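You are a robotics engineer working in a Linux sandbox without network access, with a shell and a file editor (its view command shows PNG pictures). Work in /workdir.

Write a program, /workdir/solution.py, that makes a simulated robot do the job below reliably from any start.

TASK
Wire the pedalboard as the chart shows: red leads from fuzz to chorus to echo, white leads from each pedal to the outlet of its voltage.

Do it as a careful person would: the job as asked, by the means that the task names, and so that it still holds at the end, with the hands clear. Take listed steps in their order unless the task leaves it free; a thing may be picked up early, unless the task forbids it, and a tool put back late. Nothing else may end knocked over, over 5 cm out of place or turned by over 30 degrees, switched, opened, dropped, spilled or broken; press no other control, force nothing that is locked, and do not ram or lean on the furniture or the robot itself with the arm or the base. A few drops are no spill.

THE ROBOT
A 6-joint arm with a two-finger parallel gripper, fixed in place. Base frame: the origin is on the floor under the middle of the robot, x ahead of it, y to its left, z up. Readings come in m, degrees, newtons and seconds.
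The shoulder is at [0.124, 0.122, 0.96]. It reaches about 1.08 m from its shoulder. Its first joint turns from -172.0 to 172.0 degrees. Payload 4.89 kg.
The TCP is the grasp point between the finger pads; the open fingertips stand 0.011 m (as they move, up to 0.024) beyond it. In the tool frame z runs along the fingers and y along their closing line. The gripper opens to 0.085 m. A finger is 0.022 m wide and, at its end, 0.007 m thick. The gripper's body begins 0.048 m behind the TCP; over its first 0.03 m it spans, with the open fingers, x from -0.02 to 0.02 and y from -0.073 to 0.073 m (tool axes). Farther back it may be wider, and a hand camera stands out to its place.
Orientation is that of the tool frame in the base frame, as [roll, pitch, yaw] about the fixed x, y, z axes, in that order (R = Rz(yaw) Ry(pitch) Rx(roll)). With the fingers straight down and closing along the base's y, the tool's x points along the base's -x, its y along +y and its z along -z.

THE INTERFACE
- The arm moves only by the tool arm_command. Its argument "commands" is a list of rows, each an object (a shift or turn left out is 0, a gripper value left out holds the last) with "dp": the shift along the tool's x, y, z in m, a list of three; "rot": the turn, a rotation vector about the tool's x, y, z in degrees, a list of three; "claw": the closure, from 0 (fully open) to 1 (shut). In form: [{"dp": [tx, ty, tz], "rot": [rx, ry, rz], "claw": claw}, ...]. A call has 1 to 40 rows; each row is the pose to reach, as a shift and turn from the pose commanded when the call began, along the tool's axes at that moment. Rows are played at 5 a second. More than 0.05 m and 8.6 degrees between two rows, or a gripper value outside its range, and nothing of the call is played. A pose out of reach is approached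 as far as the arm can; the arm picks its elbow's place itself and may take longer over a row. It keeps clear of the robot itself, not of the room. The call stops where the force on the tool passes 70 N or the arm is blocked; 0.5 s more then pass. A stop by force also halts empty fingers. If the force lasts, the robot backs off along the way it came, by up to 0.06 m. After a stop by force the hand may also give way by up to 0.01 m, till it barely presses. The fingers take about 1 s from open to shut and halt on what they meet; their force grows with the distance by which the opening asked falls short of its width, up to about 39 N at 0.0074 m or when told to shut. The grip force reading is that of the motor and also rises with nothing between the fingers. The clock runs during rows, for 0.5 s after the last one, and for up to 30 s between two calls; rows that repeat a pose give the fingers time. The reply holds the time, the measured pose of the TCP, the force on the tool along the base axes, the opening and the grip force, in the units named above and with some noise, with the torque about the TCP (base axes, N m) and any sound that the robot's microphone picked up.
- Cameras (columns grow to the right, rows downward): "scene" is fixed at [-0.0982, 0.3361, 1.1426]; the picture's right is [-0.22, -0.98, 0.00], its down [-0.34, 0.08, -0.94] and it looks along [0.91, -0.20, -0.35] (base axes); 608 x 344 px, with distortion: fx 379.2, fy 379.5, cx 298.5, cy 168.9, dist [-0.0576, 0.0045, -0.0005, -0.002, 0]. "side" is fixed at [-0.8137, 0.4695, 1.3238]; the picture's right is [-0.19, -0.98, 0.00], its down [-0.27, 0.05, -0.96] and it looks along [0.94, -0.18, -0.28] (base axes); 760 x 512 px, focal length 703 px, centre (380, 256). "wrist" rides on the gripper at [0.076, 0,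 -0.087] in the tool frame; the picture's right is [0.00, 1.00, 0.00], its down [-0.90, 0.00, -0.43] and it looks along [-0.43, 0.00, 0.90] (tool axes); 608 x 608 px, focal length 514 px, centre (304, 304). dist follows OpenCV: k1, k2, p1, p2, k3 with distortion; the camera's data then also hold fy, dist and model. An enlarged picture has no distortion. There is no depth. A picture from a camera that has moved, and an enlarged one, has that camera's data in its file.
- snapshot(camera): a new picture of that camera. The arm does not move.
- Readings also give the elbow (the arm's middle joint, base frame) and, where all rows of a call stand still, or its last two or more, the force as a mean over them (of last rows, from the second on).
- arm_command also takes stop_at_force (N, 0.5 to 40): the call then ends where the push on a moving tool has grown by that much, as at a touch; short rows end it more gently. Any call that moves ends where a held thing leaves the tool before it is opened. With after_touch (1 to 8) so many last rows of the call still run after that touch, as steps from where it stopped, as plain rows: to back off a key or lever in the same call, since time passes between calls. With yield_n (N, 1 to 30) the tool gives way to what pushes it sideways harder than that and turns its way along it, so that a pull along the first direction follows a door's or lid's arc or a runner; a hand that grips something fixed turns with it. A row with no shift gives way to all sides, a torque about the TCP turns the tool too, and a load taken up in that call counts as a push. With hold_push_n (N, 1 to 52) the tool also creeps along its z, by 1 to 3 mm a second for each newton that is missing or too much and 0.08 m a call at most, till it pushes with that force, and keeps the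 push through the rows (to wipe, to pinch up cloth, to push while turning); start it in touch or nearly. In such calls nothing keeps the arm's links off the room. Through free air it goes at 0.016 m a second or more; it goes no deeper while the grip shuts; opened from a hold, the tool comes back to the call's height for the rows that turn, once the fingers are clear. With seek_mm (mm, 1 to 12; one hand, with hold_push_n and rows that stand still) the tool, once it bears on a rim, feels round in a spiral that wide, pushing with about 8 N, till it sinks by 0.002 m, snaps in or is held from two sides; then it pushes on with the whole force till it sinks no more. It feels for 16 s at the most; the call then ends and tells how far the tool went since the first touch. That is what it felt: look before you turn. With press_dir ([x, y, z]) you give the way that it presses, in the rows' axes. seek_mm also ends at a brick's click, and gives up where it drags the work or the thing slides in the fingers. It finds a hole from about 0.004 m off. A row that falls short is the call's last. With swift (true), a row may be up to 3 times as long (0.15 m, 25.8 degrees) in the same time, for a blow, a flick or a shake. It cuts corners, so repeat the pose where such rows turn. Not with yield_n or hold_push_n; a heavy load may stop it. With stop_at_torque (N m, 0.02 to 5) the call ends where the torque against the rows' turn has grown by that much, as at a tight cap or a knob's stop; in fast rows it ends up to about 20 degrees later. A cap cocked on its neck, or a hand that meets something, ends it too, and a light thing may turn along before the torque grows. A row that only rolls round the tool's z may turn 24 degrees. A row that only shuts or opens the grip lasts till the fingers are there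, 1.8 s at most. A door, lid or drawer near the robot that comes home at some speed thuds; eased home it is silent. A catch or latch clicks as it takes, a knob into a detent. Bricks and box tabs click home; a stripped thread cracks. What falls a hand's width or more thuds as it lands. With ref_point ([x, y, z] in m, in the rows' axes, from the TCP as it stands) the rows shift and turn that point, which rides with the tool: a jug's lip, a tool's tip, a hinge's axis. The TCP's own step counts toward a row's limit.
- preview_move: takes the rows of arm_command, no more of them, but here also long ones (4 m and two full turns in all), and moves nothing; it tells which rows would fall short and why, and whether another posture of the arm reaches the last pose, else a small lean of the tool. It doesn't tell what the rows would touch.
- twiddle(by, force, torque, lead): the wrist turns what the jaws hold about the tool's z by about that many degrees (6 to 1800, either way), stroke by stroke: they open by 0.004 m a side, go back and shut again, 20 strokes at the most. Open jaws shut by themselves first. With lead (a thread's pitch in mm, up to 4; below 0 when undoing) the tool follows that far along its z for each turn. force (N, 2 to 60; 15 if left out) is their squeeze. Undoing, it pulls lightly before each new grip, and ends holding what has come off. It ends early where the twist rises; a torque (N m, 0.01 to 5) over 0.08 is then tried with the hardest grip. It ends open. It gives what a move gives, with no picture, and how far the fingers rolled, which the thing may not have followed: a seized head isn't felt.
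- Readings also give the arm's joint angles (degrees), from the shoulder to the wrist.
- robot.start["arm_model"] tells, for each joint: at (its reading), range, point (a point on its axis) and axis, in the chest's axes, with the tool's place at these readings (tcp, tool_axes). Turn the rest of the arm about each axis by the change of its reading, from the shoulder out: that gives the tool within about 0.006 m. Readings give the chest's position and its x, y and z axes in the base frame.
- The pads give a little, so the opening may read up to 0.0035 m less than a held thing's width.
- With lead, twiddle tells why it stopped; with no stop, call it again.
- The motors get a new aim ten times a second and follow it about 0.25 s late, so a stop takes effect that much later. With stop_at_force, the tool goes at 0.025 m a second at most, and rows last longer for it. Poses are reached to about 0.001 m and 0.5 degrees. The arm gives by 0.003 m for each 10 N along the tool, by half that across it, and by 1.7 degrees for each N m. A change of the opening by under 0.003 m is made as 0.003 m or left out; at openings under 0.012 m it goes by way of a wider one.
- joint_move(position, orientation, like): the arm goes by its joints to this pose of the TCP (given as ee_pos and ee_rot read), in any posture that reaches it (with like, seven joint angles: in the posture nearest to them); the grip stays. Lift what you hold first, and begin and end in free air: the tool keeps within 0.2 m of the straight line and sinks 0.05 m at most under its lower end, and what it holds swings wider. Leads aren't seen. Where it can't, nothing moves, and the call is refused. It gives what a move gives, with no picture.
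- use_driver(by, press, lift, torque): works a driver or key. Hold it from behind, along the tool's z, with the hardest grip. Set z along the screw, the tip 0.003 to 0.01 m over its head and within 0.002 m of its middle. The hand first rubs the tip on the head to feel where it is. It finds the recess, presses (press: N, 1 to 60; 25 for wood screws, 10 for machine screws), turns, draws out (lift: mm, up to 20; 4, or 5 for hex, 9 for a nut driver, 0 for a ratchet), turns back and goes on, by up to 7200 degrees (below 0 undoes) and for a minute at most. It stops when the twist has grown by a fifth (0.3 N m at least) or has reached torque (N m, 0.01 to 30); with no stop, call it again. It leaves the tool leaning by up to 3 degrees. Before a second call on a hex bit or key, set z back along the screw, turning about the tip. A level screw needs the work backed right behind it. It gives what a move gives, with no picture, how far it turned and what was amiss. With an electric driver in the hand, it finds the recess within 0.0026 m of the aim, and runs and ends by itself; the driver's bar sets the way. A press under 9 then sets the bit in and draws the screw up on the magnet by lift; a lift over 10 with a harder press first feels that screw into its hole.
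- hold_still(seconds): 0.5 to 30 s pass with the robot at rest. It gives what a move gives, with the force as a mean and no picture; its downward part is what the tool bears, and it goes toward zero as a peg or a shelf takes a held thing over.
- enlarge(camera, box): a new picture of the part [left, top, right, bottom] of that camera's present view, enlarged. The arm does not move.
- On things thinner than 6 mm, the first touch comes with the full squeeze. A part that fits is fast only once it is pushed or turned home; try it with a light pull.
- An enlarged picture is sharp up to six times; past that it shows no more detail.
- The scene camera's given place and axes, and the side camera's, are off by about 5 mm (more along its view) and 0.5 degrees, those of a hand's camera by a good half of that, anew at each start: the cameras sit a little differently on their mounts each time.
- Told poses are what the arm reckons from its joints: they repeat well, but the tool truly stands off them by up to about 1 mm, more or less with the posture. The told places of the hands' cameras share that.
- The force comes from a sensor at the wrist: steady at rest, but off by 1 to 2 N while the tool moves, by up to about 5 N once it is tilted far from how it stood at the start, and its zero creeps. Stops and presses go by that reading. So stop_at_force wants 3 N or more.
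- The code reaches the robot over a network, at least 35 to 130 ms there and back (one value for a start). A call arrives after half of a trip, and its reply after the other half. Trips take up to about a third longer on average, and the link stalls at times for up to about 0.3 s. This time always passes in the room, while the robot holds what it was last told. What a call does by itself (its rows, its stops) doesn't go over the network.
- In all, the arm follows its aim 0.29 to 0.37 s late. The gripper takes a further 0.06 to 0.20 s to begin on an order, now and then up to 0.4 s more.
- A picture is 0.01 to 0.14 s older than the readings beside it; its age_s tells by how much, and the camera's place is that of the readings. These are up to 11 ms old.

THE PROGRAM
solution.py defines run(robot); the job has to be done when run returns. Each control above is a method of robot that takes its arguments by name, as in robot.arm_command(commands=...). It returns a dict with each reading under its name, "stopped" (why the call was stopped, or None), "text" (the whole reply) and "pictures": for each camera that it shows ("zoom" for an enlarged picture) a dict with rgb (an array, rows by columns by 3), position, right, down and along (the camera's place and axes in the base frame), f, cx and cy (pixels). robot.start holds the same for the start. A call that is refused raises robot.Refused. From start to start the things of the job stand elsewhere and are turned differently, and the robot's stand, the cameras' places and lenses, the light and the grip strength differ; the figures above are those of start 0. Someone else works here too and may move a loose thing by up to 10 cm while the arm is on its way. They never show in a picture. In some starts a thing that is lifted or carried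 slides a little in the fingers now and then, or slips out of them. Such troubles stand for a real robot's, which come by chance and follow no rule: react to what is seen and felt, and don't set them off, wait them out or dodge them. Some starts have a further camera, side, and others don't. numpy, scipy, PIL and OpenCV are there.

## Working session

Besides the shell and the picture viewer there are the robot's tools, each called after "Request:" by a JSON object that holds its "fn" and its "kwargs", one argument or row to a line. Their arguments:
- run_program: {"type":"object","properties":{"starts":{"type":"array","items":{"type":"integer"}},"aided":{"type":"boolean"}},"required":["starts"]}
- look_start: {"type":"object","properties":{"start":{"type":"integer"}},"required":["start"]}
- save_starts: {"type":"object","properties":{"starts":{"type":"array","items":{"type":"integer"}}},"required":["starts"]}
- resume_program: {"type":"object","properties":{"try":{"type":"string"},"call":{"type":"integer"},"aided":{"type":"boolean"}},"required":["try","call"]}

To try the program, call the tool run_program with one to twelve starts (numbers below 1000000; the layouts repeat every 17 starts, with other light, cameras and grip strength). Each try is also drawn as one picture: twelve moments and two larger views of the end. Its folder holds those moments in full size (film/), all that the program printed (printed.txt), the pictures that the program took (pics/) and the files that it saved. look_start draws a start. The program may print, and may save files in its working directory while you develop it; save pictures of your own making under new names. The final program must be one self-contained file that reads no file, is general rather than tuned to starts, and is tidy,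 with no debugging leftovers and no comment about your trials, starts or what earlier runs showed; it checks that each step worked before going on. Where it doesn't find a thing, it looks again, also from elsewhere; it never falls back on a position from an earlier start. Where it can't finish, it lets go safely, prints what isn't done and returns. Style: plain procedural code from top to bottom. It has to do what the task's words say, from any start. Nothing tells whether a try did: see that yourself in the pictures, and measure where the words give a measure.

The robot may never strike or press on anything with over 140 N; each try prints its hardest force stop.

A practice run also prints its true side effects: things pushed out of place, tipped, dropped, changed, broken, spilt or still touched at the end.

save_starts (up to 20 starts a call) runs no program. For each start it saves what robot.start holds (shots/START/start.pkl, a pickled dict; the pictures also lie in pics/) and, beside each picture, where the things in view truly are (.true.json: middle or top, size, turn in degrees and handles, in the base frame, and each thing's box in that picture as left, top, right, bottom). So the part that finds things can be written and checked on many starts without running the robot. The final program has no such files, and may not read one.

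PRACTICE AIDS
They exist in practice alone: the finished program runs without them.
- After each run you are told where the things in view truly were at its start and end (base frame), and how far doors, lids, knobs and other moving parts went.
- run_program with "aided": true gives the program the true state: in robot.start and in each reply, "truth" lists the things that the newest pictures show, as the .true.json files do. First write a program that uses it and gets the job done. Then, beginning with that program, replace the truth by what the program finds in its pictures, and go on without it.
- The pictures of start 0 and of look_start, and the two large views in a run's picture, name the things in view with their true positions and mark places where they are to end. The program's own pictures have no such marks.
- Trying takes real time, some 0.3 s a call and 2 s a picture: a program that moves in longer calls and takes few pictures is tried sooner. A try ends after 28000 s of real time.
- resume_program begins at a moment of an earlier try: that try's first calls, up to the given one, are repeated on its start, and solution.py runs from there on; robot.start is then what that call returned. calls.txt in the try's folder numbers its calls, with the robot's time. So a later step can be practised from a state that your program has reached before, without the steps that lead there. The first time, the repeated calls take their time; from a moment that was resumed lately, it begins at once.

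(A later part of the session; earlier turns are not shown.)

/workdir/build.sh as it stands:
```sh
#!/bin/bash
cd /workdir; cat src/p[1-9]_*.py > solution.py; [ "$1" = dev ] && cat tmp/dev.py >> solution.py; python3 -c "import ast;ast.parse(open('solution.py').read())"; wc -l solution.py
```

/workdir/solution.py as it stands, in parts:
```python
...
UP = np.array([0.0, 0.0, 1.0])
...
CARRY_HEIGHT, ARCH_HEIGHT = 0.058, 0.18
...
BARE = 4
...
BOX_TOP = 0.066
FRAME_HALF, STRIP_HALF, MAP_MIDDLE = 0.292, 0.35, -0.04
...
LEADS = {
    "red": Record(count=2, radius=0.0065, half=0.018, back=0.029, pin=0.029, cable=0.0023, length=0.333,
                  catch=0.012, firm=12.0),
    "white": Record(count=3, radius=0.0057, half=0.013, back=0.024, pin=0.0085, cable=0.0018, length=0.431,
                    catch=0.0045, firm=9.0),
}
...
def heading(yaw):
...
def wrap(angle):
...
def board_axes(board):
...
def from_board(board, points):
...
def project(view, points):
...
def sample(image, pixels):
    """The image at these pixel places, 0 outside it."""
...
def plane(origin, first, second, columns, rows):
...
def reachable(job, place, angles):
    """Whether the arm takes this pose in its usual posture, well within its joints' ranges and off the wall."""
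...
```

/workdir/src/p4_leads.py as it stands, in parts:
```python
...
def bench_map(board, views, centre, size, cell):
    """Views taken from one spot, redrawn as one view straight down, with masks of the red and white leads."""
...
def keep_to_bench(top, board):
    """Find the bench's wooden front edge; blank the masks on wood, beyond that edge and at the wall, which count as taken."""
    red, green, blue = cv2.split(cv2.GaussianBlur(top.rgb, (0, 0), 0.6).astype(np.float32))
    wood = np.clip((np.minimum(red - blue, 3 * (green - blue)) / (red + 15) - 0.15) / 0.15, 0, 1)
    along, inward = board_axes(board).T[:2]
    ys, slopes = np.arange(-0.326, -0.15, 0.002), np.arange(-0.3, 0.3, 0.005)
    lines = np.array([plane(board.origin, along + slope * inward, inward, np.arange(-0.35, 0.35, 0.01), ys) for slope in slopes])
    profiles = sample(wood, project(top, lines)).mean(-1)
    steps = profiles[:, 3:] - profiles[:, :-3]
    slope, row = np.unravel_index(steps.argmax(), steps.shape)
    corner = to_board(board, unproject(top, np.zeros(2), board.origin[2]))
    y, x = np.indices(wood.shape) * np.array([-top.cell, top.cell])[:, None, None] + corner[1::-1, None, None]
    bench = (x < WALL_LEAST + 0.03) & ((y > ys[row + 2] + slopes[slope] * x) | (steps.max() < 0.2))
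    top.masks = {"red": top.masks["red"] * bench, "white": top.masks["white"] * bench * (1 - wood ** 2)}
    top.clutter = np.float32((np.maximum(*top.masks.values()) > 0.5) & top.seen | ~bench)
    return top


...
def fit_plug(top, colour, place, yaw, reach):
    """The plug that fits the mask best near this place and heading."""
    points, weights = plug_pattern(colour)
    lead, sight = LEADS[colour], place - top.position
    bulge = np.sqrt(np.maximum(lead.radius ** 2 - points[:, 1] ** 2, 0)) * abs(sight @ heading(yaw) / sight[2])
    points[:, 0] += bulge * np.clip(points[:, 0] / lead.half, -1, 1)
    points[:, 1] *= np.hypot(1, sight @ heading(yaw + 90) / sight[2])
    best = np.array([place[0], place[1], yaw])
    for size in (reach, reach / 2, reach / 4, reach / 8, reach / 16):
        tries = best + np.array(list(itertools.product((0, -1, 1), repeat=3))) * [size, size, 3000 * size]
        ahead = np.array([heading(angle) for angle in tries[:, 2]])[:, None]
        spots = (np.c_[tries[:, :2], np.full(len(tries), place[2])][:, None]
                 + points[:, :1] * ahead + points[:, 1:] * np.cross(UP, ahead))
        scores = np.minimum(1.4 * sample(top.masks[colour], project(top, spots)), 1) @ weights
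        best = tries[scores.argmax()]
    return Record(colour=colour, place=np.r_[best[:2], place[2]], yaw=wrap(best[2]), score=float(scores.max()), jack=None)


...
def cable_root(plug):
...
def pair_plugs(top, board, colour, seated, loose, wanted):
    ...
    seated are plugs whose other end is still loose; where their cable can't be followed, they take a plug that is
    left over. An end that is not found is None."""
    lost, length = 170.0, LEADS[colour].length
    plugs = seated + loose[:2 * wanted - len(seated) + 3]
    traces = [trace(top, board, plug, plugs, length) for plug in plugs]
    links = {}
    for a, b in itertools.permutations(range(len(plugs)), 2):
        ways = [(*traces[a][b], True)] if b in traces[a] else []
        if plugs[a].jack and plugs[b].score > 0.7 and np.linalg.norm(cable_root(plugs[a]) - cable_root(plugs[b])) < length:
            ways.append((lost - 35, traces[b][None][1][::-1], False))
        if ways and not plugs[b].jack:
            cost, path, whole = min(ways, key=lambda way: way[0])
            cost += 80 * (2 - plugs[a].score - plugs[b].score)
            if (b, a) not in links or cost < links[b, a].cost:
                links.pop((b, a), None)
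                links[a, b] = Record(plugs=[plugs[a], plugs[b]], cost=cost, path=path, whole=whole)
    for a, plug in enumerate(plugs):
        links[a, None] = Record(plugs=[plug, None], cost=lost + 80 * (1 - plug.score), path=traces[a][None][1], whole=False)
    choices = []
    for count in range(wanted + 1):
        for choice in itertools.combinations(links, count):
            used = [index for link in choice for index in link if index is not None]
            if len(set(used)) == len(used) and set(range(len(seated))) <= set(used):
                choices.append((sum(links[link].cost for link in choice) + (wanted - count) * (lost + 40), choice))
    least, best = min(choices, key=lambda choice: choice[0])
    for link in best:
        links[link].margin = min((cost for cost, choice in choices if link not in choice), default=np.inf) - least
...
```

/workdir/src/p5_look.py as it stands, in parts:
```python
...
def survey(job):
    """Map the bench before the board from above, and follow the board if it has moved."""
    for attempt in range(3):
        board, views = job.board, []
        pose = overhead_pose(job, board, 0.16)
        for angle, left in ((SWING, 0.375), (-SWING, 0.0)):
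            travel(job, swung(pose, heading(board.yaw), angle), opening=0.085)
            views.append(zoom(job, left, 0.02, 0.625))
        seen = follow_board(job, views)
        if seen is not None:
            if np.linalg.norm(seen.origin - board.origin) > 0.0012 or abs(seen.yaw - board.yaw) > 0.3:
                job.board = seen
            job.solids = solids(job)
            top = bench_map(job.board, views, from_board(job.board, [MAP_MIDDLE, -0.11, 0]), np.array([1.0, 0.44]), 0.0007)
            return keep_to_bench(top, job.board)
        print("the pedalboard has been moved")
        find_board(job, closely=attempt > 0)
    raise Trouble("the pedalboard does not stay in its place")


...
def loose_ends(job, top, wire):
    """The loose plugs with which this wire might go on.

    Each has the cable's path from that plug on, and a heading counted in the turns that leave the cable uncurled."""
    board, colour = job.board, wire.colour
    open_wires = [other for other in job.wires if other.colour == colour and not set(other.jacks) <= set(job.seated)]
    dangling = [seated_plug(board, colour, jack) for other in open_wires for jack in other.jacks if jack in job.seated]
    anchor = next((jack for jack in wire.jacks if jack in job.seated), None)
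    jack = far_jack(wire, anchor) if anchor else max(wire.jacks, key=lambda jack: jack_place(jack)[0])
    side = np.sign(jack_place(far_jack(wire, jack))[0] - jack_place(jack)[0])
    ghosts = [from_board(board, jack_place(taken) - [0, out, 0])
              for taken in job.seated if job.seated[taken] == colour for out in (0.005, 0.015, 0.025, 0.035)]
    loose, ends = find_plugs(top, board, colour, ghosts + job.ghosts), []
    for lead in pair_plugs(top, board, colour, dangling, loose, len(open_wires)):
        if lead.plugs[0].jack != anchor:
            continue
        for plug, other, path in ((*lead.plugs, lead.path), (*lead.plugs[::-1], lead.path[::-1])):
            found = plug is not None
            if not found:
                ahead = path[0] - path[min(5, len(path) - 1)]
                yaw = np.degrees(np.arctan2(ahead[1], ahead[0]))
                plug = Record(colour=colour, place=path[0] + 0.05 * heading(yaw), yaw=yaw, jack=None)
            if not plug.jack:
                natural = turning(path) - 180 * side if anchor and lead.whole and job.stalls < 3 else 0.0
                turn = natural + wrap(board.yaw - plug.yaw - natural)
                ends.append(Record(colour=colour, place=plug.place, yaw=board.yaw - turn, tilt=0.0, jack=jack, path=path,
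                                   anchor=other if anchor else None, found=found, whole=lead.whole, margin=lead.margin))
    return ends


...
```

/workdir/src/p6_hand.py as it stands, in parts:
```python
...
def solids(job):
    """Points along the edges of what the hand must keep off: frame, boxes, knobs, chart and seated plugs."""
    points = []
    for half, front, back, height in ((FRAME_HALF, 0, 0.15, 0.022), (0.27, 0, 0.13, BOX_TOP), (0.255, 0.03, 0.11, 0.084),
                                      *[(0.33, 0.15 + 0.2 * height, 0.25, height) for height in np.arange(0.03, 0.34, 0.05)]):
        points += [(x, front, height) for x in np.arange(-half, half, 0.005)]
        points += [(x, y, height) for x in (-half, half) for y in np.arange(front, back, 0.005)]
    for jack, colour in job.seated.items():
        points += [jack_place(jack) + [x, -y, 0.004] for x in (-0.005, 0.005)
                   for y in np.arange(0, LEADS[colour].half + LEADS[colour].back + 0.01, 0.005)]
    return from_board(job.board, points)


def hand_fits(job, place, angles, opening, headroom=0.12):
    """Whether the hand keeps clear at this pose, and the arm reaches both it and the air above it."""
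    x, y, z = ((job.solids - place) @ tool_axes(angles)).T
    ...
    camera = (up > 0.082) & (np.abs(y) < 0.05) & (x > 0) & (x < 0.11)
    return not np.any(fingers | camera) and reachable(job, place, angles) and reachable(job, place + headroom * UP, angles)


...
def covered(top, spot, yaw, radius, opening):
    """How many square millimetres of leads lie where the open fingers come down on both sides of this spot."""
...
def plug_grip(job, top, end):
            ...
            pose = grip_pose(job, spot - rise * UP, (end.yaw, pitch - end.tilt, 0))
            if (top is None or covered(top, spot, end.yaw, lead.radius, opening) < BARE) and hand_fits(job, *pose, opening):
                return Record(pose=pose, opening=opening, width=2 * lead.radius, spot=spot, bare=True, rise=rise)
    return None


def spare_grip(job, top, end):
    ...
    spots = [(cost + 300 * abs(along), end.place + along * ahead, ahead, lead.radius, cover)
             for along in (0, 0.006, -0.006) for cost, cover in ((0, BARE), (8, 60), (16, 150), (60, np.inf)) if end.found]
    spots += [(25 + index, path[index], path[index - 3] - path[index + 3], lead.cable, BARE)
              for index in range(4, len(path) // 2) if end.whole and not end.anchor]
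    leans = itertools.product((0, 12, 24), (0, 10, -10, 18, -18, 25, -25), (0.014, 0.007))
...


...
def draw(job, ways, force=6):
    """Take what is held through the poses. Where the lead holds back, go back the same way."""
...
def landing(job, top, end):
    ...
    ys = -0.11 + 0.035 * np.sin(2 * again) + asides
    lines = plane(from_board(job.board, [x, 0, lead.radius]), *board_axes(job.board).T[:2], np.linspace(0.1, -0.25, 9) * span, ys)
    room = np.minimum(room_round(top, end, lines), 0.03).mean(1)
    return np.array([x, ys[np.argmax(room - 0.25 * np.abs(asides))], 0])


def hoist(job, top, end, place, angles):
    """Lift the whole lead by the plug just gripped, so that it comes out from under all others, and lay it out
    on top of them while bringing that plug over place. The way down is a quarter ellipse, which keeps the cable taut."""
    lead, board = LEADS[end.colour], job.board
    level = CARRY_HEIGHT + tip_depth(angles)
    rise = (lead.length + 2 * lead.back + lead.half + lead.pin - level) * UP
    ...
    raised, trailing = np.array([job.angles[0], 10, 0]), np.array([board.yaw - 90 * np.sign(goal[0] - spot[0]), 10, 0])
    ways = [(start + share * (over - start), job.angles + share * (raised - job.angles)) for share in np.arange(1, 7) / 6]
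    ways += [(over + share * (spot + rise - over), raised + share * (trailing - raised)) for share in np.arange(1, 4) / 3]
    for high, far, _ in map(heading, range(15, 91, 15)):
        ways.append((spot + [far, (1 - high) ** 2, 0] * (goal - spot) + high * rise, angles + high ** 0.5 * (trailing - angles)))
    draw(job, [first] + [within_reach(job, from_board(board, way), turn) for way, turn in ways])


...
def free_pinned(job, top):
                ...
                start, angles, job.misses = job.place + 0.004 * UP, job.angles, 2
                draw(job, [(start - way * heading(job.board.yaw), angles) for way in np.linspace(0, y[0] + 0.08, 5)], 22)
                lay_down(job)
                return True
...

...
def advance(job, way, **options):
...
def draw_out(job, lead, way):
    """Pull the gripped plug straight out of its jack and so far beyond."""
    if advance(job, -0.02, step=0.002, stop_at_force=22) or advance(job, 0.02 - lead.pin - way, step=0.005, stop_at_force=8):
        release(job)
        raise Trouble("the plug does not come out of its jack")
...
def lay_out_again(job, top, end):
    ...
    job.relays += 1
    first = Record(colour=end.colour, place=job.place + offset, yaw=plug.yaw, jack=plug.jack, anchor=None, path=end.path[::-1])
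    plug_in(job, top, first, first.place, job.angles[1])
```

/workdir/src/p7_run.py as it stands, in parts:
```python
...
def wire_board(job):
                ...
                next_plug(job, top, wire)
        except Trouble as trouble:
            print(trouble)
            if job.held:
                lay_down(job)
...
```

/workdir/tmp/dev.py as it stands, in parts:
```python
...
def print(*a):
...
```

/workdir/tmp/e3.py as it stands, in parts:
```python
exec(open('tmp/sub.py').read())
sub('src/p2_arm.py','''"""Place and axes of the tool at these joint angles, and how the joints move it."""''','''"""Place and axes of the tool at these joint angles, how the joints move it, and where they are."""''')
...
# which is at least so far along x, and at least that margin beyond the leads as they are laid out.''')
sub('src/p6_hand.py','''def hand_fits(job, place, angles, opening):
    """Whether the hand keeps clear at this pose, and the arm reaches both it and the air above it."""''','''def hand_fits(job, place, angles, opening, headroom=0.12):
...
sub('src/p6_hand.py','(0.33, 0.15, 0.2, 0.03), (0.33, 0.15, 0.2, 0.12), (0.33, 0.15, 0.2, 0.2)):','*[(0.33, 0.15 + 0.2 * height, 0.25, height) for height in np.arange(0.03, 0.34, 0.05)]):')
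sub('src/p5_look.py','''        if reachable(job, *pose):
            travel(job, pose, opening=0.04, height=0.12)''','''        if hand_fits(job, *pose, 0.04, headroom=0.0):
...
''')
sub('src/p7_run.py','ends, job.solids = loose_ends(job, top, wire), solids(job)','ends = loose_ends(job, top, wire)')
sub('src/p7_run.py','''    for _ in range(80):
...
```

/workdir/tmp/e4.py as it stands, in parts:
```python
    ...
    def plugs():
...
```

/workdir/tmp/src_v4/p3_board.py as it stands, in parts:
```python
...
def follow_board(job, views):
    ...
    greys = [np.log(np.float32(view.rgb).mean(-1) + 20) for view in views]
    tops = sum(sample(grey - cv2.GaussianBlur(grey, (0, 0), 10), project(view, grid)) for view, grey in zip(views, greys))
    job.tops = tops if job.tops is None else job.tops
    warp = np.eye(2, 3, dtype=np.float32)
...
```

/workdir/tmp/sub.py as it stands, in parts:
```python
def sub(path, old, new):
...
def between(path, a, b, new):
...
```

```bash
cd /workdir && cp -r src tmp/src_v5 && cat > tmp/e60.py <<'EOF'
exec(open('tmp/sub.py').read())
sub('src/p3_board.py', '''    tops = sum(sample(grey - cv2.GaussianBlur(grey, (0, 0), 10), project(view, grid)) for view, grey in zip(views, greys))
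''', '''    details = [grey - cv2.GaussianBlur(grey, (0, 0), 10) for grey in greys]
    tops = sum(sample(detail, project(view, grid)) for view, detail in zip(views, details))
''')
sub('src/p4_leads.py', '''    """Find the bench's wooden front edge; blank the masks on wood, beyond that edge and at the wall, which count as taken."""''',
 '''    """Blank the masks on wood, at the wall and beyond the bench's front edge; no room is free at the last two."""''')
sub('src/p4_leads.py', '''    lines = np.array([plane(board.origin, along + slope * inward, inward, np.arange(-0.35, 0.35, 0.01), ys) for slope in slopes])
''', '''    xs = np.arange(-STRIP_HALF, STRIP_HALF, 0.01)
    lines = np.array([plane(board.origin, along + slope * inward, inward, xs, ys) for slope in slopes])
''')
sub('src/p4_leads.py', '''    return Record(colour=colour, place=np.r_[best[:2], place[2]], yaw=wrap(best[2]), score=float(scores.max()), jack=None)
''', '''    return Record(colour=colour, place=np.r_[best[:2], place[2]], yaw=wrap(best[2]), score=scores.max(), jack=None)
''')
sub('src/p4_leads.py', '''        if plugs[a].jack and plugs[b].score > 0.7 and np.linalg.norm(cable_root(plugs[a]) - cable_root(plugs[b])) < length:
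''', '''        apart = np.linalg.norm(cable_root(plugs[a]) - cable_root(plugs[b]))
        if plugs[a].jack and plugs[b].score > 0.7 and apart < length:
''')
sub('src/p4_leads.py', '''        links[a, None] = Record(plugs=[plug, None], cost=lost + 80 * (1 - plug.score), path=traces[a][None][1], whole=False)
''', '''        cost = lost + 80 * (1 - plug.score)
        links[a, None] = Record(plugs=[plug, None], cost=cost, path=traces[a][None][1], whole=False)
''')
sub('src/p5_look.py', '''            top = bench_map(job.board, views, from_board(job.board, [MAP_MIDDLE, -0.11, 0]), np.array([1.0, 0.44]), 0.0007)
            return keep_to_bench(top, job.board)
''', '''            centre = from_board(job.board, [MAP_MIDDLE, -0.11, 0])
            return keep_to_bench(bench_map(job.board, views, centre, np.array([1.0, 0.44]), 0.0007), job.board)
''')
sub('src/p5_look.py', '''                ends.append(Record(colour=colour, place=plug.place, yaw=board.yaw - turn, tilt=0.0, jack=jack, path=path,
                                   anchor=other if anchor else None, found=found, whole=lead.whole, margin=lead.margin))
''', '''                ends.append(Record(colour=colour, place=plug.place, yaw=board.yaw - turn, tilt=0.0, jack=jack,
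                                   anchor=other if anchor else None, path=path, found=found, whole=lead.whole,
                                   margin=lead.margin))
''')
sub('src/p6_hand.py', '''    for half, front, back, height in ((FRAME_HALF, 0, 0.15, 0.022), (0.27, 0, 0.13, BOX_TOP), (0.255, 0.03, 0.11, 0.084),
                                      *[(0.33, 0.15 + 0.2 * height, 0.25, height) for height in np.arange(0.03, 0.34, 0.05)]):
''', '''    levels = [(FRAME_HALF, 0, 0.15, 0.022), (0.27, 0, 0.13, BOX_TOP), (0.255, 0.03, 0.11, 0.084)]
    chart = [(0.33, 0.15 + 0.2 * height, 0.25, height) for height in np.arange(0.03, 0.34, 0.05)]
    for half, front, back, height in levels + chart:
''')
sub('src/p6_hand.py', '''    return not np.any(fingers | camera) and reachable(job, place, angles) and reachable(job, place + headroom * UP, angles)
''', '''    return not np.any(fingers | camera) and all(reachable(job, place + rise * UP, angles) for rise in (0, headroom))
''')
sub('src/p6_hand.py', '''            if (top is None or covered(top, spot, end.yaw, lead.radius, opening) < BARE) and hand_fits(job, *pose, opening):
''', '''            bare = top is None or covered(top, spot, end.yaw, lead.radius, opening) < BARE
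            if bare and hand_fits(job, *pose, opening):
''')
sub('src/p6_hand.py', '''             for along in (0, 0.006, -0.006) for cost, cover in ((0, BARE), (8, 60), (16, 150), (60, np.inf)) if end.found]
''', '''             for along in (0, 0.006, -0.006) for cost, cover in ((0, BARE), (8, 60), (16, 150), (60, np.inf))
             if end.found]
''')
sub('src/p6_hand.py', '''    lines = plane(from_board(job.board, [x, 0, lead.radius]), *board_axes(job.board).T[:2], np.linspace(0.1, -0.25, 9) * span, ys)
''', '''    xs = x + np.linspace(0.1, -0.25, 9) * span
    lines = plane(job.board.origin + lead.radius * UP, *board_axes(job.board).T[:2], xs, ys)
''')
between('src/p6_hand.py', '''    """Lift the whole lead by the plug just gripped''', '''    lead, board = LEADS[end.colour], job.board
    level = CARRY_HEIGHT''', '''    """Lift the whole lead by the plug just gripped, so that it comes out from under all others, and lay it out on top
    of them while bringing that plug over place. The way down is a quarter ellipse, which keeps the cable taut."""
''')
sub('src/p6_hand.py', '''    ways = [(start + share * (over - start), job.angles + share * (raised - job.angles)) for share in np.arange(1, 7) / 6]
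    ways += [(over + share * (spot + rise - over), raised + share * (trailing - raised)) for share in np.arange(1, 4) / 3]
''', '''    ways = [(start + k / 6 * (over - start), job.angles + k / 6 * (raised - job.angles)) for k in range(1, 7)]
    ways += [(over + k / 3 * (spot + rise - over), raised + k / 3 * (trailing - raised)) for k in range(1, 4)]
''')
sub('src/p6_hand.py', '''        ways.append((spot + [far, (1 - high) ** 2, 0] * (goal - spot) + high * rise, angles + high ** 0.5 * (trailing - angles)))
''', '''        way = spot + [far, (1 - high) ** 2, 0] * (goal - spot) + high * rise
        ways.append((way, angles + high ** 0.5 * (trailing - angles)))
''')
sub('src/p6_hand.py', '''                draw(job, [(start - way * heading(job.board.yaw), angles) for way in np.linspace(0, y[0] + 0.08, 5)], 22)
''', '''                ways = np.linspace(0, y[0] + 0.08, 5)
                draw(job, [(start - way * heading(job.board.yaw), angles) for way in ways], force=22)
''')
sub('src/p6_hand.py', '''    if advance(job, -0.02, step=0.002, stop_at_force=22) or advance(job, 0.02 - lead.pin - way, step=0.005, stop_at_force=8):
''', '''    if (advance(job, -0.02, step=0.002, stop_at_force=22)
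            or advance(job, 0.02 - lead.pin - way, step=0.005, stop_at_force=8)):
''')
sub('src/p6_hand.py', '''    first = Record(colour=end.colour, place=job.place + offset, yaw=plug.yaw, jack=plug.jack, anchor=None, path=end.path[::-1])
''', '''    first = Record(colour=end.colour, place=job.place + offset, yaw=plug.yaw, jack=plug.jack, anchor=None,
                   path=end.path[::-1])
''')
sub('src/p7_run.py', '''        except Trouble as trouble:
            print(trouble)
            if job.held:''', '''        except (Trouble, job.robot.Refused) as trouble:
            print(trouble)
            if job.held:''')
EOF
cat tmp/sub.py; python3 tmp/e60.py && ./build.sh && awk 'length>120 {print FILENAME": "FNR": "length}' src/p*.py; grep -n "ndimage" solution.py; diff -r tmp/src_v5 src | grep -A12 -n "Lift the whole" | head -30
python3 - <<'EOF'
import ast,re
s=open('/workdir/solution.py').read()
t=ast.parse(s)
names=[n.name for n in t.body if isinstance(n,(ast.FunctionDef,ast.ClassDef))]
for n in t.body:
    if isinstance(n,ast.Assign):
        names+=[x.id for x in ast.walk(n.targets[0]) if isinstance(x,ast.Name)]
    if isinstance(n,(ast.Import,ast.ImportFrom)): names+=[a.asname or a.name for a in n.names]
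used={x.id for x in ast.walk(t) if isinstance(x,ast.Name) and isinstance(x.ctx,ast.Load)}
print('unused top', [n for n in names if n not in used])
for f in t.body:
    if isinstance(f,ast.FunctionDef):
        st={x.id for x in ast.walk(f) if isinstance(x,ast.Name) and isinstance(x.ctx,ast.Store)}|{a.arg for a in f.args.args}
        ld={x.id for x in ast.walk(f) if isinstance(x,ast.Name) and isinstance(x.ctx,ast.Load)}
        if st-ld-{'_'}: print(f.name, st-ld-{'_'})
EOF
```

```text
def sub(path, old, new):
    s = open(path).read()
    assert s.count(old) == 1, (path, old, s.count(old))
    open(path, 'w').write(s.replace(old, new))
def between(path, a, b, new):
    s = open(path).read()
    i = s.index(a); j = s.index(b, i) if b else len(s)
    open(path, 'w').write(s[:i] + new + s[j:])
1346 solution.py
7:from scipy import ndimage
73:<     """Lift the whole lead by the plug just gripped, so that it comes out from under all others, and lay it out
74-<     on top of them while bringing that plug over place. The way down is a quarter ellipse, which keeps the cable taut."""
75----
76:>     """Lift the whole lead by the plug just gripped, so that it comes out from under all others, and lay it out on top
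77->     of them while bringing that plug over place. The way down is a quarter ellipse, which keeps the cable taut."""
78-215,216c219,220
79-<     ways = [(start + share * (over - start), job.angles + share * (raised - job.angles)) for share in np.arange(1, 7) / 6]
80-<     ways += [(over + share * (spot + rise - over), raised + share * (trailing - raised)) for share in np.arange(1, 4) / 3]
81----
82->     ways = [(start + k / 6 * (over - start), job.angles + k / 6 * (raised - job.angles)) for k in range(1, 7)]
83->     ways += [(over + k / 3 * (spot + rise - over), raised + k / 3 * (trailing - raised)) for k in range(1, 4)]
84-218c222,223
85-<         ways.append((spot + [far, (1 - high) ** 2, 0] * (goal - spot) + high * rise, angles + high ** 0.5 * (trailing - angles)))
86----
87->         way = spot + [far, (1 - high) ** 2, 0] * (goal - spot) + high * rise
88->         ways.append((way, angles + high ** 0.5 * (trailing - angles)))
unused top ['ndimage']
```

```bash
cd /workdir && sed -i '/^from scipy import ndimage$/d' src/p1_*.py && ./build.sh && python3 -c "import ast;ast.parse(open('solution.py').read());import solution;print('ok')" && grep -c "development" solution.py; sed -n '/^def landing/,/^def open_spots/p' solution.py; cp solution.py tmp/final_a.py
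```

```text
1345 solution.py
ok
0
def landing(job, top, end):
    """A free spot, in the board's frame, for the other plug of a lead that goes into its first jack: out to the left,
    or to the right from the leftmost box. Each time that the lead is laid out again, it is sought elsewhere."""
    lead, again = LEADS[end.colour], job.relays
    span = (0.8 + 0.12 * (again % 2)) * lead.length * (1 if end.jack[0] == "fuzz" else -1)
    x = max(jack_place(end.jack)[0] + span, -STRIP_HALF)
    asides = np.arange(-0.04, 0.041, 0.01) / (1 + 2 * again)
    ys = -0.11 + 0.035 * np.sin(2 * again) + asides
    xs = x + np.linspace(0.1, -0.25, 9) * span
    lines = plane(job.board.origin + lead.radius * UP, *board_axes(job.board).T[:2], xs, ys)
    room = np.minimum(room_round(top, end, lines), 0.03).mean(1)
    return np.array([x, ys[np.argmax(room - 0.25 * np.abs(asides))], 0])


def hoist(job, top, end, place, angles):
    """Lift the whole lead by the plug just gripped, so that it comes out from under all others, and lay it out on top
    of them while bringing that plug over place. The way down is a quarter ellipse, which keeps the cable taut."""
    lead, board = LEADS[end.colour], job.board
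    level = CARRY_HEIGHT + tip_depth(angles)
    rise = (lead.length + 2 * lead.back + lead.half + lead.pin - level) * UP
    first = lift_off(job, top, end, board.origin[2] + level)
    start, spot, goal = to_board(board, first[0]), landing(job, top, end) + level * UP, to_board(board, place)
    over = np.r_[start[0], spot[1:]] + rise
    raised, trailing = np.array([job.angles[0], 10, 0]), np.array([board.yaw - 90 * np.sign(goal[0] - spot[0]), 10, 0])
    ways = [(start + k / 6 * (over - start), job.angles + k / 6 * (raised - job.angles)) for k in range(1, 7)]
    ways += [(over + k / 3 * (spot + rise - over), raised + k / 3 * (trailing - raised)) for k in range(1, 4)]
    for high, far, _ in map(heading, range(15, 91, 15)):
        way = spot + [far, (1 - high) ** 2, 0] * (goal - spot) + high * rise
        ways.append((way, angles + high ** 0.5 * (trailing - angles)))
    draw(job, [first] + [within_reach(job, from_board(board, way), turn) for way, turn in ways])


def open_spots(job, top, end, towed):
```

Request:
{"fn": "run_program", "kwargs": {
  "starts": [100,101,102,103,104,105,106,107,108,109,110,111],
  "aided": false
}}

```text
start 100: the program ran to its end; ended at 1308 s after 584 calls; force stops 0; side effects: none; picture: runs/026_start100/film.png
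truly, at the start (base frame, m): patch lead middle [0.694, 0.179, 0.743]; patch plug middle [0.558, 0.326, 0.746], turned 45.0 degrees; patch plug middle [0.831, 0.031, 0.746], turned 45.0 degrees; patch lead middle [0.705, 0.114, 0.743]; patch plug middle [0.564, 0.256, 0.746], turned 48.0 degrees; patch plug middle [0.847, -0.029, 0.746], turned -151.0 degrees; power lead middle [0.577, 0.134, 0.742]; power plug middle [0.449, 0.332, 0.746], turned -151.0 degrees; power plug middle [0.705, -0.063, 0.746], turned -151.0 degrees; power lead middle [0.73, 0.024, 0.742]; power plug middle [0.545, 0.162, 0.746], turned 92.0 degrees; power plug middle [0.922, -0.105, 0.746], turned -130.0 degrees; power lead middle [0.674, 0.081, 0.743]; power plug middle [0.493, 0.232, 0.746], turned 145.0 degrees; power plug middle [0.847, -0.078, 0.746], turned 62.0 degrees; pedalboard middle [0.812, 0.238, 0.781], turned -47.0 degrees
truly, at the end (base frame, m): patch lead middle [0.756, 0.018, 0.762]; patch plug middle [0.824, 0.104, 0.781], turned 136.0 degrees; patch plug middle [0.872, 0.052, 0.781], turned 89.0 degrees; patch lead middle [0.629, 0.17, 0.761]; patch plug middle [0.775, 0.156, 0.781], turned -96.0 degrees; patch plug middle [0.631, 0.311, 0.781], turned -41.0 degrees; power lead middle [0.726, 0.052, 0.759]; power plug middle [0.893, 0.022, 0.781], turned -143.0 degrees; power plug middle [0.7, 0.23, 0.781], turned -6.0 degrees; power lead middle [0.547, 0.218, 0.757]; power plug middle [0.675, 0.257, 0.781], turned -143.0 degrees; power plug middle [0.603, 0.334, 0.781], turned -47.0 degrees; power lead middle [0.667, 0.088, 0.759]; power plug middle [0.796, 0.126, 0.781], turned -57.0 degrees; power plug middle [0.724, 0.204, 0.781], turned -47.0 degrees
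the plug did not go into its jack
The pedalboard is wired.

start 101: the program ran to its end; ended at 943 s after 411 calls; force stops 0; side effects: none; picture: runs/026_start101/film.png
truly, at the start (base frame, m): patch lead middle [0.741, 0.282, 0.743]; patch plug middle [0.596, 0.42, 0.746], turned 49.0 degrees; patch plug middle [0.887, 0.144, 0.746], turned 48.0 degrees; patch lead middle [0.82, 0.145, 0.743]; patch plug middle [0.67, 0.279, 0.746], turned 51.0 degrees; patch plug middle [0.97, 0.012, 0.746], turned 50.0 degrees; power lead middle [0.663, 0.233, 0.742]; power plug middle [0.486, 0.389, 0.746], turned -131.0 degrees; power plug middle [0.84, 0.077, 0.746], turned -131.0 degrees; power lead middle [0.758, 0.12, 0.742]; power plug middle [0.577, 0.271, 0.746], turned -130.0 degrees; power plug middle [0.939, -0.032, 0.746], turned -130.0 degrees; power lead middle [0.672, 0.129, 0.742]; power plug middle [0.507, 0.297, 0.746], turned -136.0 degrees; power plug middle [0.837, -0.04, 0.746], turned -136.0 degrees
truly, at the end (base frame, m): patch lead middle [0.656, 0.299, 0.76]; patch plug middle [0.801, 0.281, 0.781], turned -76.0 degrees; patch plug middle [0.662, 0.44, 0.781], turned -47.0 degrees; patch lead middle [0.777, 0.145, 0.761]; patch plug middle [0.849, 0.226, 0.781], turned 132.0 degrees; patch plug middle [0.895, 0.174, 0.781], turned 81.0 degrees; power lead middle [0.748, 0.179, 0.757]; power plug middle [0.915, 0.143, 0.781], turned -60.0 degrees; power plug middle [0.728, 0.357, 0.781], turned -36.0 degrees; power lead middle [0.691, 0.217, 0.757]; power plug middle [0.821, 0.25, 0.781], turned 134.0 degrees; power plug middle [0.751, 0.33, 0.781], turned -48.0 degrees; power lead middle [0.581, 0.343,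 0.757]; power plug middle [0.634, 0.464, 0.781], turned -64.0 degrees; power plug middle [0.704, 0.384, 0.781], turned 130.0 degrees
The pedalboard is wired.

start 102: the program ran to its end; ended at 950 s after 448 calls; force stops 0; side effects: none; picture: runs/026_start102/film.png
truly, at the start (base frame, m): patch lead middle [0.753, 0.2, 0.743]; patch plug middle [0.606, 0.337, 0.746], turned 49.0 degrees; patch plug middle [0.9, 0.063, 0.746], turned 49.0 degrees; patch lead middle [0.801, 0.083, 0.743]; patch plug middle [0.66, 0.225, 0.746], turned 47.0 degrees; patch plug middle [0.943, -0.06, 0.746], turned 47.0 degrees; power lead middle [0.649, 0.19, 0.742]; power plug middle [0.473, 0.347, 0.746], turned -132.0 degrees; power plug middle [0.825, 0.033, 0.746], turned -132.0 degrees; power lead middle [0.738, 0.045, 0.742]; power plug middle [0.569, 0.209, 0.746], turned -134.0 degrees; power lead middle [0.579, 0.165, 0.742]; power plug middle [0.4, 0.319, 0.746], turned -131.0 degrees; power plug middle [0.758, 0.012, 0.746], turned -131.0 degrees; humbucker middle [0.403, 0.755, 0.771], turned -45.0 degrees
truly, at the end (base frame, m): patch lead middle [0.654, 0.226, 0.764]; patch plug middle [0.801, 0.21, 0.781], turned -161.0 degrees; patch plug middle [0.659, 0.367, 0.781], turned 104.0 degrees; patch lead middle [0.786, 0.061, 0.76]; patch plug middle [0.897, 0.105, 0.781], turned 175.0 degrees; patch plug middle [0.85, 0.157, 0.781], turned -41.0 degrees; power lead middle [0.743, 0.117, 0.763]; power plug middle [0.918, 0.075, 0.781], turned -75.0 degrees; power plug middle [0.726, 0.285, 0.781], turned 116.0 degrees; power lead middle [0.689, 0.149, 0.76]; power plug middle [0.822, 0.18, 0.781], turned -62.0 degrees;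 power plug middle [0.751, 0.258, 0.781], turned -46.0 degrees; power lead middle [0.583, 0.264, 0.758]; power plug middle [0.702, 0.312, 0.781], turned -48.0 degrees; power plug middle [0.631, 0.39, 0.781], turned -48.0 degrees
The pedalboard is wired.

start 103: the program ran to its end; ended at 1011 s after 432 calls; force stops 0; side effects: none; picture: runs/026_start103/film.png
truly, at the start (base frame, m): patch lead middle [0.767, 0.243, 0.743]; patch plug middle [0.624, 0.385, 0.746], turned 48.0 degrees; patch plug middle [0.909, 0.101, 0.746], turned 47.0 degrees; patch lead middle [0.773, 0.186, 0.743]; patch plug middle [0.631, 0.328, 0.746], turned 48.0 degrees; patch plug middle [0.915, 0.044, 0.746], turned 47.0 degrees; power lead middle [0.75, 0.113, 0.744]; power plug middle [0.609, 0.302, 0.746], turned -136.0 degrees; power plug middle [0.885, -0.079, 0.746], turned 36.0 degrees; power lead middle [0.745, 0.132, 0.743]; power plug middle [0.569, 0.285, 0.746], turned -137.0 degrees; power plug middle [0.915, -0.027, 0.746], turned -136.0 degrees; power lead middle [0.66, 0.206, 0.742]; power plug middle [0.509, 0.386, 0.746], turned -143.0 degrees; power plug middle [0.809, 0.023, 0.746], turned -148.0 degrees
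truly, at the end (base frame, m): patch lead middle [0.827, 0.117, 0.759]; patch plug middle [0.88, 0.216, 0.781], turned 155.0 degrees; patch plug middle [0.934, 0.171, 0.781], turned -5.0 degrees; patch lead middle [0.678, 0.258, 0.761]; patch plug middle [0.825, 0.263, 0.781], turned -55.0 degrees; patch plug middle [0.663, 0.399, 0.781], turned -38.0 degrees; power lead middle [0.592, 0.295, 0.757]; power plug middle [0.632, 0.418, 0.781], turned 140.0 degrees; power plug middle [0.713, 0.35, 0.781], turned 138.0 degrees; power lead middle [0.719, 0.189, 0.759]; power plug middle [0.849, 0.235, 0.781], turned -42.0 degrees; power plug middle [0.768, 0.304, 0.781], turned -37.0 degrees; power lead middle [0.782, 0.16, 0.761]; power plug middle [0.958, 0.144, 0.781], turned -155.0 degrees; power plug middle [0.74, 0.326, 0.781], turned 140.0 degrees
The pedalboard is wired.

start 104: the program ran to its end; ended at 1214 s after 518 calls; force stops 0; side effects: none; picture: runs/026_start104/film.png
truly, at the start (base frame, m): patch lead middle [0.497, 0.204, 0.743]; patch plug middle [0.356, 0.347, 0.746], turned 47.0 degrees; patch plug middle [0.639, 0.061, 0.746], turned 46.0 degrees; patch lead middle [0.581, 0.094, 0.743]; patch plug middle [0.437, 0.234, 0.746], turned 48.0 degrees; patch plug middle [0.725, -0.047, 0.746], turned 47.0 degrees; power lead middle [0.453, 0.16, 0.743]; power plug middle [0.281, 0.317, 0.746], turned -133.0 degrees; power plug middle [0.582, -0.028, 0.746], turned 126.0 degrees; power lead middle [0.544, 0.044, 0.742]; power plug middle [0.385, 0.2, 0.746], turned -151.0 degrees; power plug middle [0.726, -0.092, 0.746], turned -141.0 degrees; power lead middle [0.453, 0.052, 0.742]; power plug middle [0.296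, 0.228, 0.746], turned -138.0 degrees; power plug middle [0.611, -0.123, 0.746], turned -138.0 degrees; pedalboard middle [0.673, 0.215, 0.781], turned -47.0 degrees
truly, at the end (base frame, m): patch lead middle [0.491, 0.145, 0.76]; patch plug middle [0.636, 0.133, 0.781], turned -151.0 degrees; patch plug middle [0.491, 0.287, 0.781], turned -46.0 degrees; patch lead middle [0.623, -0.016, 0.76]; patch plug middle [0.686, 0.08, 0.781], turned 134.0 degrees; patch plug middle [0.734, 0.029, 0.781], turned 110.0 degrees; power lead middle [0.58, 0.038, 0.761]; power plug middle [0.754, -0.001, 0.781], turned -61.0 degrees; power plug middle [0.56, 0.206, 0.781], turned 134.0 degrees; power lead middle [0.523, 0.072, 0.758]; power plug middle [0.657, 0.103, 0.781], turned -49.0 degrees; power plug middle [0.585, 0.18, 0.781], turned -46.0 degrees; power lead middle [0.409, 0.192, 0.757]; power plug middle [0.535, 0.232, 0.781], turned 135.0 degrees; power plug middle [0.463, 0.31, 0.782], turned -56.0 degrees
the fingers met something over the bench
The pedalboard is wired.

start 105: the program ran to its end; ended at 1111 s after 497 calls; force stops 0; side effects: none; picture: runs/026_start105/film.png
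truly, at the start (base frame, m): patch lead middle [0.751, 0.204, 0.744]; patch plug middle [0.613, 0.35, 0.746], turned 45.0 degrees; patch plug middle [0.867, 0.042, 0.747], turned 120.0 degrees; patch lead middle [0.865, 0.086, 0.743]; patch plug middle [0.741, 0.242, 0.746], turned 119.0 degrees; patch plug middle [1.0, -0.063, 0.746], turned 43.0 degrees; power lead middle [0.673, 0.177, 0.742]; power plug middle [0.5, 0.337, 0.746], turned -133.0 degrees; power plug middle [0.846, 0.016, 0.746], turned -133.0 degrees; power lead middle [0.745, 0.074, 0.742]; power plug middle [0.563, 0.225, 0.746], turned -130.0 degrees; power lead middle [0.62, 0.125, 0.742]; power plug middle [0.471, 0.307, 0.746], turned -141.0 degrees; power plug middle [0.768, -0.059, 0.746], turned -141.0 degrees; pedalboard middle [0.844, 0.28, 0.781], turned -45.0 degrees
truly, at the end (base frame, m): patch lead middle [0.662, 0.206, 0.763]; patch plug middle [0.66, 0.346, 0.781], turned 145.0 degrees; patch plug middle [0.81, 0.197, 0.781], turned 89.0 degrees; patch lead middle [0.815, 0.037, 0.761]; patch plug middle [0.911, 0.097, 0.781], turned -18.0 degrees; patch plug middle [0.861, 0.146, 0.781], turned 140.0 degrees; power lead middle [0.755, 0.102, 0.763]; power plug middle [0.933, 0.068, 0.781], turned 143.0 degrees; power plug middle [0.731, 0.268, 0.781], turned 133.0 degrees; power lead middle [0.698, 0.134, 0.759]; power plug middle [0.832, 0.168, 0.781], turned -25.0 degrees; power plug middle [0.757, 0.242, 0.781], turned -45.0 degrees; power lead middle [0.586, 0.243, 0.758]; power plug middle [0.706, 0.293, 0.781], turned 136.0 degrees; power plug middle [0.631, 0.368, 0.781], turned -45.0 degrees
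The pedalboard is wired.

start 106: the program ran to its end; ended at 1189 s after 529 calls; force stops 0; side effects: none; picture: runs/026_start106/film.png
truly, at the start (base frame, m): patch lead middle [0.779, 0.206, 0.743]; patch plug middle [0.634, 0.345, 0.746], turned 52.0 degrees; patch plug middle [0.922, 0.065, 0.746], turned 47.0 degrees; patch lead middle [0.857, 0.1, 0.744]; patch plug middle [0.76, 0.274, 0.747], turned 113.0 degrees; patch plug middle [0.979, -0.058, 0.746], turned 40.0 degrees; power lead middle [0.796, 0.086, 0.742]; power plug middle [0.634, 0.257, 0.746], turned -137.0 degrees; power plug middle [0.957, -0.086, 0.746], turned -137.0 degrees; power lead middle [0.629, 0.126, 0.743]; power plug middle [0.45, 0.28, 0.746], turned -132.0 degrees; power plug middle [0.808, -0.027, 0.746], turned 142.0 degrees; power lead middle [0.7, 0.109, 0.742]; power plug middle [0.577, 0.31, 0.746], turned -149.0 degrees; power plug middle [0.822, -0.093, 0.746], turned -148.0 degrees
truly, at the end (base frame, m): patch lead middle [0.676, 0.236, 0.761]; patch plug middle [0.821, 0.218, 0.781], turned -78.0 degrees; patch plug middle [0.681, 0.377, 0.781], turned -46.0 degrees; patch lead middle [0.802, 0.073, 0.76]; patch plug middle [0.869, 0.164, 0.781], turned 150.0 degrees; patch plug middle [0.915, 0.112, 0.781], turned 55.0 degrees; power lead middle [0.766, 0.119, 0.761]; power plug middle [0.747, 0.294, 0.781], turned 133.0 degrees; power plug middle [0.935, 0.081, 0.781], turned 101.0 degrees; power lead middle [0.602, 0.278, 0.757]; power plug middle [0.653, 0.401, 0.781], turned -101.0 degrees; power plug middle [0.723, 0.321, 0.781], turned 115.0 degrees; power lead middle [0.711, 0.153, 0.758]; power plug middle [0.841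, 0.188, 0.781], turned -110.0 degrees; power plug middle [0.771, 0.267, 0.781], turned -48.0 degrees
the fingers met something over the bench
The pedalboard is wired.

start 107: the program ran to its end; ended at 1083 s after 442 calls; force stops 0; side effects: none; picture: runs/026_start107/film.png
truly, at the start (base frame, m): patch lead middle [0.545, 0.193, 0.743]; patch plug middle [0.403, 0.335, 0.746], turned 47.0 degrees; patch plug middle [0.687, 0.051, 0.746], turned 47.0 degrees; patch lead middle [0.612, 0.068, 0.744]; patch plug middle [0.442, 0.174, 0.747], turned 90.0 degrees; patch plug middle [0.756, -0.071, 0.746], turned 48.0 degrees; power lead middle [0.47, 0.186, 0.742]; power plug middle [0.324, 0.371, 0.746], turned -144.0 degrees; power plug middle [0.62, 0.004, 0.746], turned -142.0 degrees; power lead middle [0.442, 0.156, 0.742]; power plug middle [0.296, 0.341, 0.746], turned -142.0 degrees; power plug middle [0.588, -0.029, 0.746], turned -142.0 degrees; power lead middle [0.505, 0.013, 0.742]; power plug middle [0.339, 0.18, 0.746], turned -135.0 degrees; power plug middle [0.672, -0.154, 0.746], turned -135.0 degrees
truly, at the end (base frame, m): patch lead middle [0.458, 0.197, 0.761]; patch plug middle [0.439, 0.337, 0.781], turned -73.0 degrees; patch plug middle [0.605, 0.205, 0.781], turned -2.0 degrees; patch lead middle [0.606, 0.066, 0.761]; patch plug middle [0.661, 0.16, 0.781], turned 142.0 degrees; patch plug middle [0.716, 0.117, 0.781], turned 17.0 degrees; power lead middle [0.573, 0.095, 0.758]; power plug middle [0.741, 0.09, 0.781], turned -84.0 degrees; power plug middle [0.519, 0.267, 0.781], turned 131.0 degrees; power lead middle [0.502, 0.128, 0.759]; power plug middle [0.63, 0.179, 0.781], turned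 144.0 degrees; power plug middle [0.547, 0.245, 0.781], turned -38.0 degrees; power lead middle [0.372, 0.23, 0.757]; power plug middle [0.49, 0.29, 0.781], turned 146.0 degrees; power plug middle [0.408, 0.355, 0.781], turned 53.0 degrees
The pedalboard is wired.

start 108: the program ran to its end; ended at 1114 s after 527 calls; force stops 0; side effects: none; picture: runs/026_start108/film.png
truly, at the start (base frame, m): patch lead middle [0.764, 0.278, 0.743]; patch plug middle [0.623, 0.42, 0.746], turned 44.0 degrees; patch plug middle [0.92, 0.151, 0.746], turned 56.0 degrees; patch lead middle [0.744, 0.225, 0.744]; patch plug middle [0.608, 0.373, 0.746], turned 54.0 degrees; patch plug middle [0.894, 0.091, 0.746], turned 59.0 degrees; power lead middle [0.862, 0.141, 0.742]; power plug middle [0.662, 0.265, 0.746], turned -127.0 degrees; power plug middle [1.063, 0.019, 0.746], turned -120.0 degrees; power lead middle [0.796, 0.116, 0.742]; power plug middle [0.612, 0.263, 0.746], turned -130.0 degrees; power plug middle [0.981, -0.03, 0.746], turned -131.0 degrees; power lead middle [0.69, 0.124, 0.742]; power plug middle [0.516, 0.283, 0.746], turned -132.0 degrees; power plug middle [0.865, -0.035, 0.746], turned -132.0 degrees
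truly, at the end (base frame, m): patch lead middle [0.696, 0.269, 0.763]; patch plug middle [0.842, 0.25, 0.781], turned -167.0 degrees; patch plug middle [0.704, 0.41, 0.781], turned -46.0 degrees; patch lead middle [0.822, 0.102, 0.761]; patch plug middle [0.935, 0.142, 0.781], turned 178.0 degrees; patch plug middle [0.889, 0.195, 0.781], turned -48.0 degrees; power lead middle [0.617, 0.321, 0.761]; power plug middle [0.746, 0.354, 0.782], turned 128.0 degrees; power plug middle [0.677, 0.434, 0.781], turned 130.0 degrees; power lead middle [0.781, 0.157, 0.762]; power plug middle [0.954, 0.111, 0.781], turned 130.0 degrees; power plug middle [0.769, 0.327, 0.781], turned -15.0 degrees; power lead middle [0.738, 0.179, 0.76]; power plug middle [0.862, 0.219, 0.781], turned 139.0 degrees; power plug middle [0.793, 0.299, 0.781], turned -49.0 degrees
the fingers do not hold what they should
the fingers do not hold what they should
the lead can't be moved from where it lies
the fingers do not hold what they should
The pedalboard is wired.

start 109: the program ran to its end; ended at 1251 s after 556 calls; force stops 0; side effects: none; picture: runs/026_start109/film.png
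truly, at the start (base frame, m): patch lead middle [0.62, 0.123, 0.743]; patch plug middle [0.48, 0.266, 0.746], turned 41.0 degrees; patch plug middle [0.777, -0.002, 0.746], turned 55.0 degrees; patch lead middle [0.705, -0.025, 0.744]; patch plug middle [0.568, 0.122, 0.746], turned 50.0 degrees; patch plug middle [0.844, -0.17, 0.746], turned 52.0 degrees; power lead middle [0.674, 0.021, 0.742]; power plug middle [0.528, 0.187, 0.746], turned -165.0 degrees; power plug middle [0.852, -0.126, 0.746], turned -136.0 degrees; power lead middle [0.565, 0.049, 0.742]; power plug middle [0.427, 0.239, 0.746], turned -149.0 degrees; power plug middle [0.707, -0.139, 0.746], turned 71.0 degrees; power lead middle [0.643, -0.085, 0.742]; power plug middle [0.457, 0.059, 0.746], turned -128.0 degrees; power plug middle [0.829, -0.23, 0.746], turned -128.0 degrees; pedalboard middle [0.749, 0.175, 0.781], turned -46.0 degrees
truly, at the end (base frame, m): patch lead middle [0.691, -0.036, 0.763]; patch plug middle [0.811, -0.01, 0.781], turned -46.0 degrees; patch plug middle [0.763, 0.04, 0.781], turned -47.0 degrees; patch lead middle [0.567, 0.104, 0.761]; patch plug middle [0.566, 0.245, 0.781], turned -140.0 degrees; patch plug middle [0.713, 0.092, 0.781], turned 100.0 degrees; power lead middle [0.662, -0.01, 0.757]; power plug middle [0.636, 0.165, 0.78], turned 154.0 degrees; power plug middle [0.832, -0.04, 0.781], turned 122.0 degrees; power lead middle [0.614, 0.015, 0.757]; power plug middle [0.734, 0.063, 0.781], turned -48.0 degrees; power plug middle [0.661, 0.139, 0.781], turned -46.0 degrees; power lead middle [0.487, 0.147, 0.757]; power plug middle [0.538, 0.268, 0.781], turned 135.0 degrees; power plug middle [0.611, 0.191, 0.781], turned 133.0 degrees
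the lead is held back
the lead can't be moved from where it lies
the lead can't be moved from where it lies
the lead can't be moved from where it lies
the lead can't be moved from where it lies
The pedalboard is wired.

start 110: the program ran to its end; ended at 1137 s after 525 calls; force stops 0; side effects: none; picture: runs/026_start110/film.png
truly, at the start (base frame, m): patch lead middle [0.75, 0.076, 0.743]; patch plug middle [0.606, 0.216, 0.746], turned 48.0 degrees; patch plug middle [0.894, -0.065, 0.746], turned 48.0 degrees; patch lead middle [0.719, 0.049, 0.743]; patch plug middle [0.574, 0.188, 0.746], turned 49.0 degrees; patch plug middle [0.865, -0.09, 0.746], turned 48.0 degrees; power lead middle [0.766, -0.05, 0.742]; power plug middle [0.594, 0.113, 0.746], turned -134.0 degrees; power plug middle [0.936, -0.212, 0.746], turned -134.0 degrees; power lead middle [0.741, -0.079, 0.742]; power plug middle [0.564, 0.077, 0.746], turned -131.0 degrees; power plug middle [0.917, -0.235, 0.746], turned -132.0 degrees; power lead middle [0.593, 0.029, 0.742]; power plug middle [0.439, 0.208, 0.746], turned -139.0 degrees; power plug middle [0.747, -0.149, 0.746], turned -139.0 degrees
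truly, at the end (base frame, m): patch lead middle [0.687, 0.063, 0.762]; patch plug middle [0.834, 0.047, 0.781], turned -102.0 degrees; patch plug middle [0.69, 0.203, 0.781], turned 66.0 degrees; patch lead middle [0.819, -0.102, 0.76]; patch plug middle [0.883, -0.006, 0.781], turned 134.0 degrees; patch plug middle [0.93, -0.058, 0.781], turned 37.0 degrees; power lead middle [0.775, -0.047, 0.762]; power plug middle [0.951, -0.088, 0.781], turned -48.0 degrees; power plug middle [0.758, 0.121, 0.781], turned 23.0 degrees; power lead middle [0.606, 0.11, 0.757]; power plug middle [0.734, 0.148, 0.781], turned -48.0 degrees; power plug middle [0.662, 0.226, 0.781], turned -48.0 degrees; power lead middle [0.728, -0.024, 0.759]; power plug middle [0.854, 0.017, 0.781], turned 137.0 degrees; power plug middle [0.783, 0.095, 0.781], turned -47.0 degrees
The pedalboard is wired.

start 111: the program ran to its end; ended at 1504 s after 641 calls; force stops 0; side effects: none; picture: runs/026_start111/film.png
truly, at the start (base frame, m): patch lead middle [0.736, 0.277, 0.744]; patch plug middle [0.589, 0.414, 0.746], turned -135.0 degrees; patch plug middle [0.883, 0.14, 0.746], turned 48.0 degrees; patch lead middle [0.82, 0.169, 0.744]; patch plug middle [0.665, 0.297, 0.746], turned -130.0 degrees; patch plug middle [0.97, 0.036, 0.746], turned 49.0 degrees; power lead middle [0.713, 0.211, 0.742]; power plug middle [0.544, 0.375, 0.746], turned -134.0 degrees; power plug middle [0.882, 0.047, 0.746], turned -134.0 degrees; power lead middle [0.835, 0.148, 0.742]; power plug middle [0.707, 0.346, 0.746], turned -145.0 degrees; power plug middle [0.959, -0.053, 0.746], turned -148.0 degrees; power lead middle [0.668, 0.142, 0.742]; power plug middle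 [0.492, 0.298, 0.746], turned -132.0 degrees; power plug middle [0.844, -0.015, 0.746], turned -132.0 degrees
truly, at the end (base frame, m): patch lead middle [0.673, 0.304, 0.762]; patch plug middle [0.821, 0.287, 0.781], turned 157.0 degrees; patch plug middle [0.676, 0.441, 0.781], turned -39.0 degrees; patch lead middle [0.808, 0.138, 0.759]; patch plug middle [0.919, 0.183, 0.781], turned 135.0 degrees; patch plug middle [0.871, 0.234, 0.781], turned -47.0 degrees; power lead middle [0.715, 0.217, 0.759]; power plug middle [0.842, 0.257, 0.781], turned 158.0 degrees; power plug middle [0.77, 0.334, 0.781], turned -46.0 degrees; power lead middle [0.765, 0.193, 0.761]; power plug middle [0.94, 0.153, 0.781], turned 119.0 degrees; power plug middle [0.745, 0.36, 0.781], turned 134.0 degrees; power lead middle [0.597, 0.343, 0.758]; power plug middle [0.648, 0.464, 0.781], turned 128.0 degrees; power plug middle [0.721, 0.387, 0.781], turned 115.0 degrees
the fingers did not come down on the bare bench
the fingers met something over the bench
the fingers do not hold what they should
The pedalboard is wired.
```

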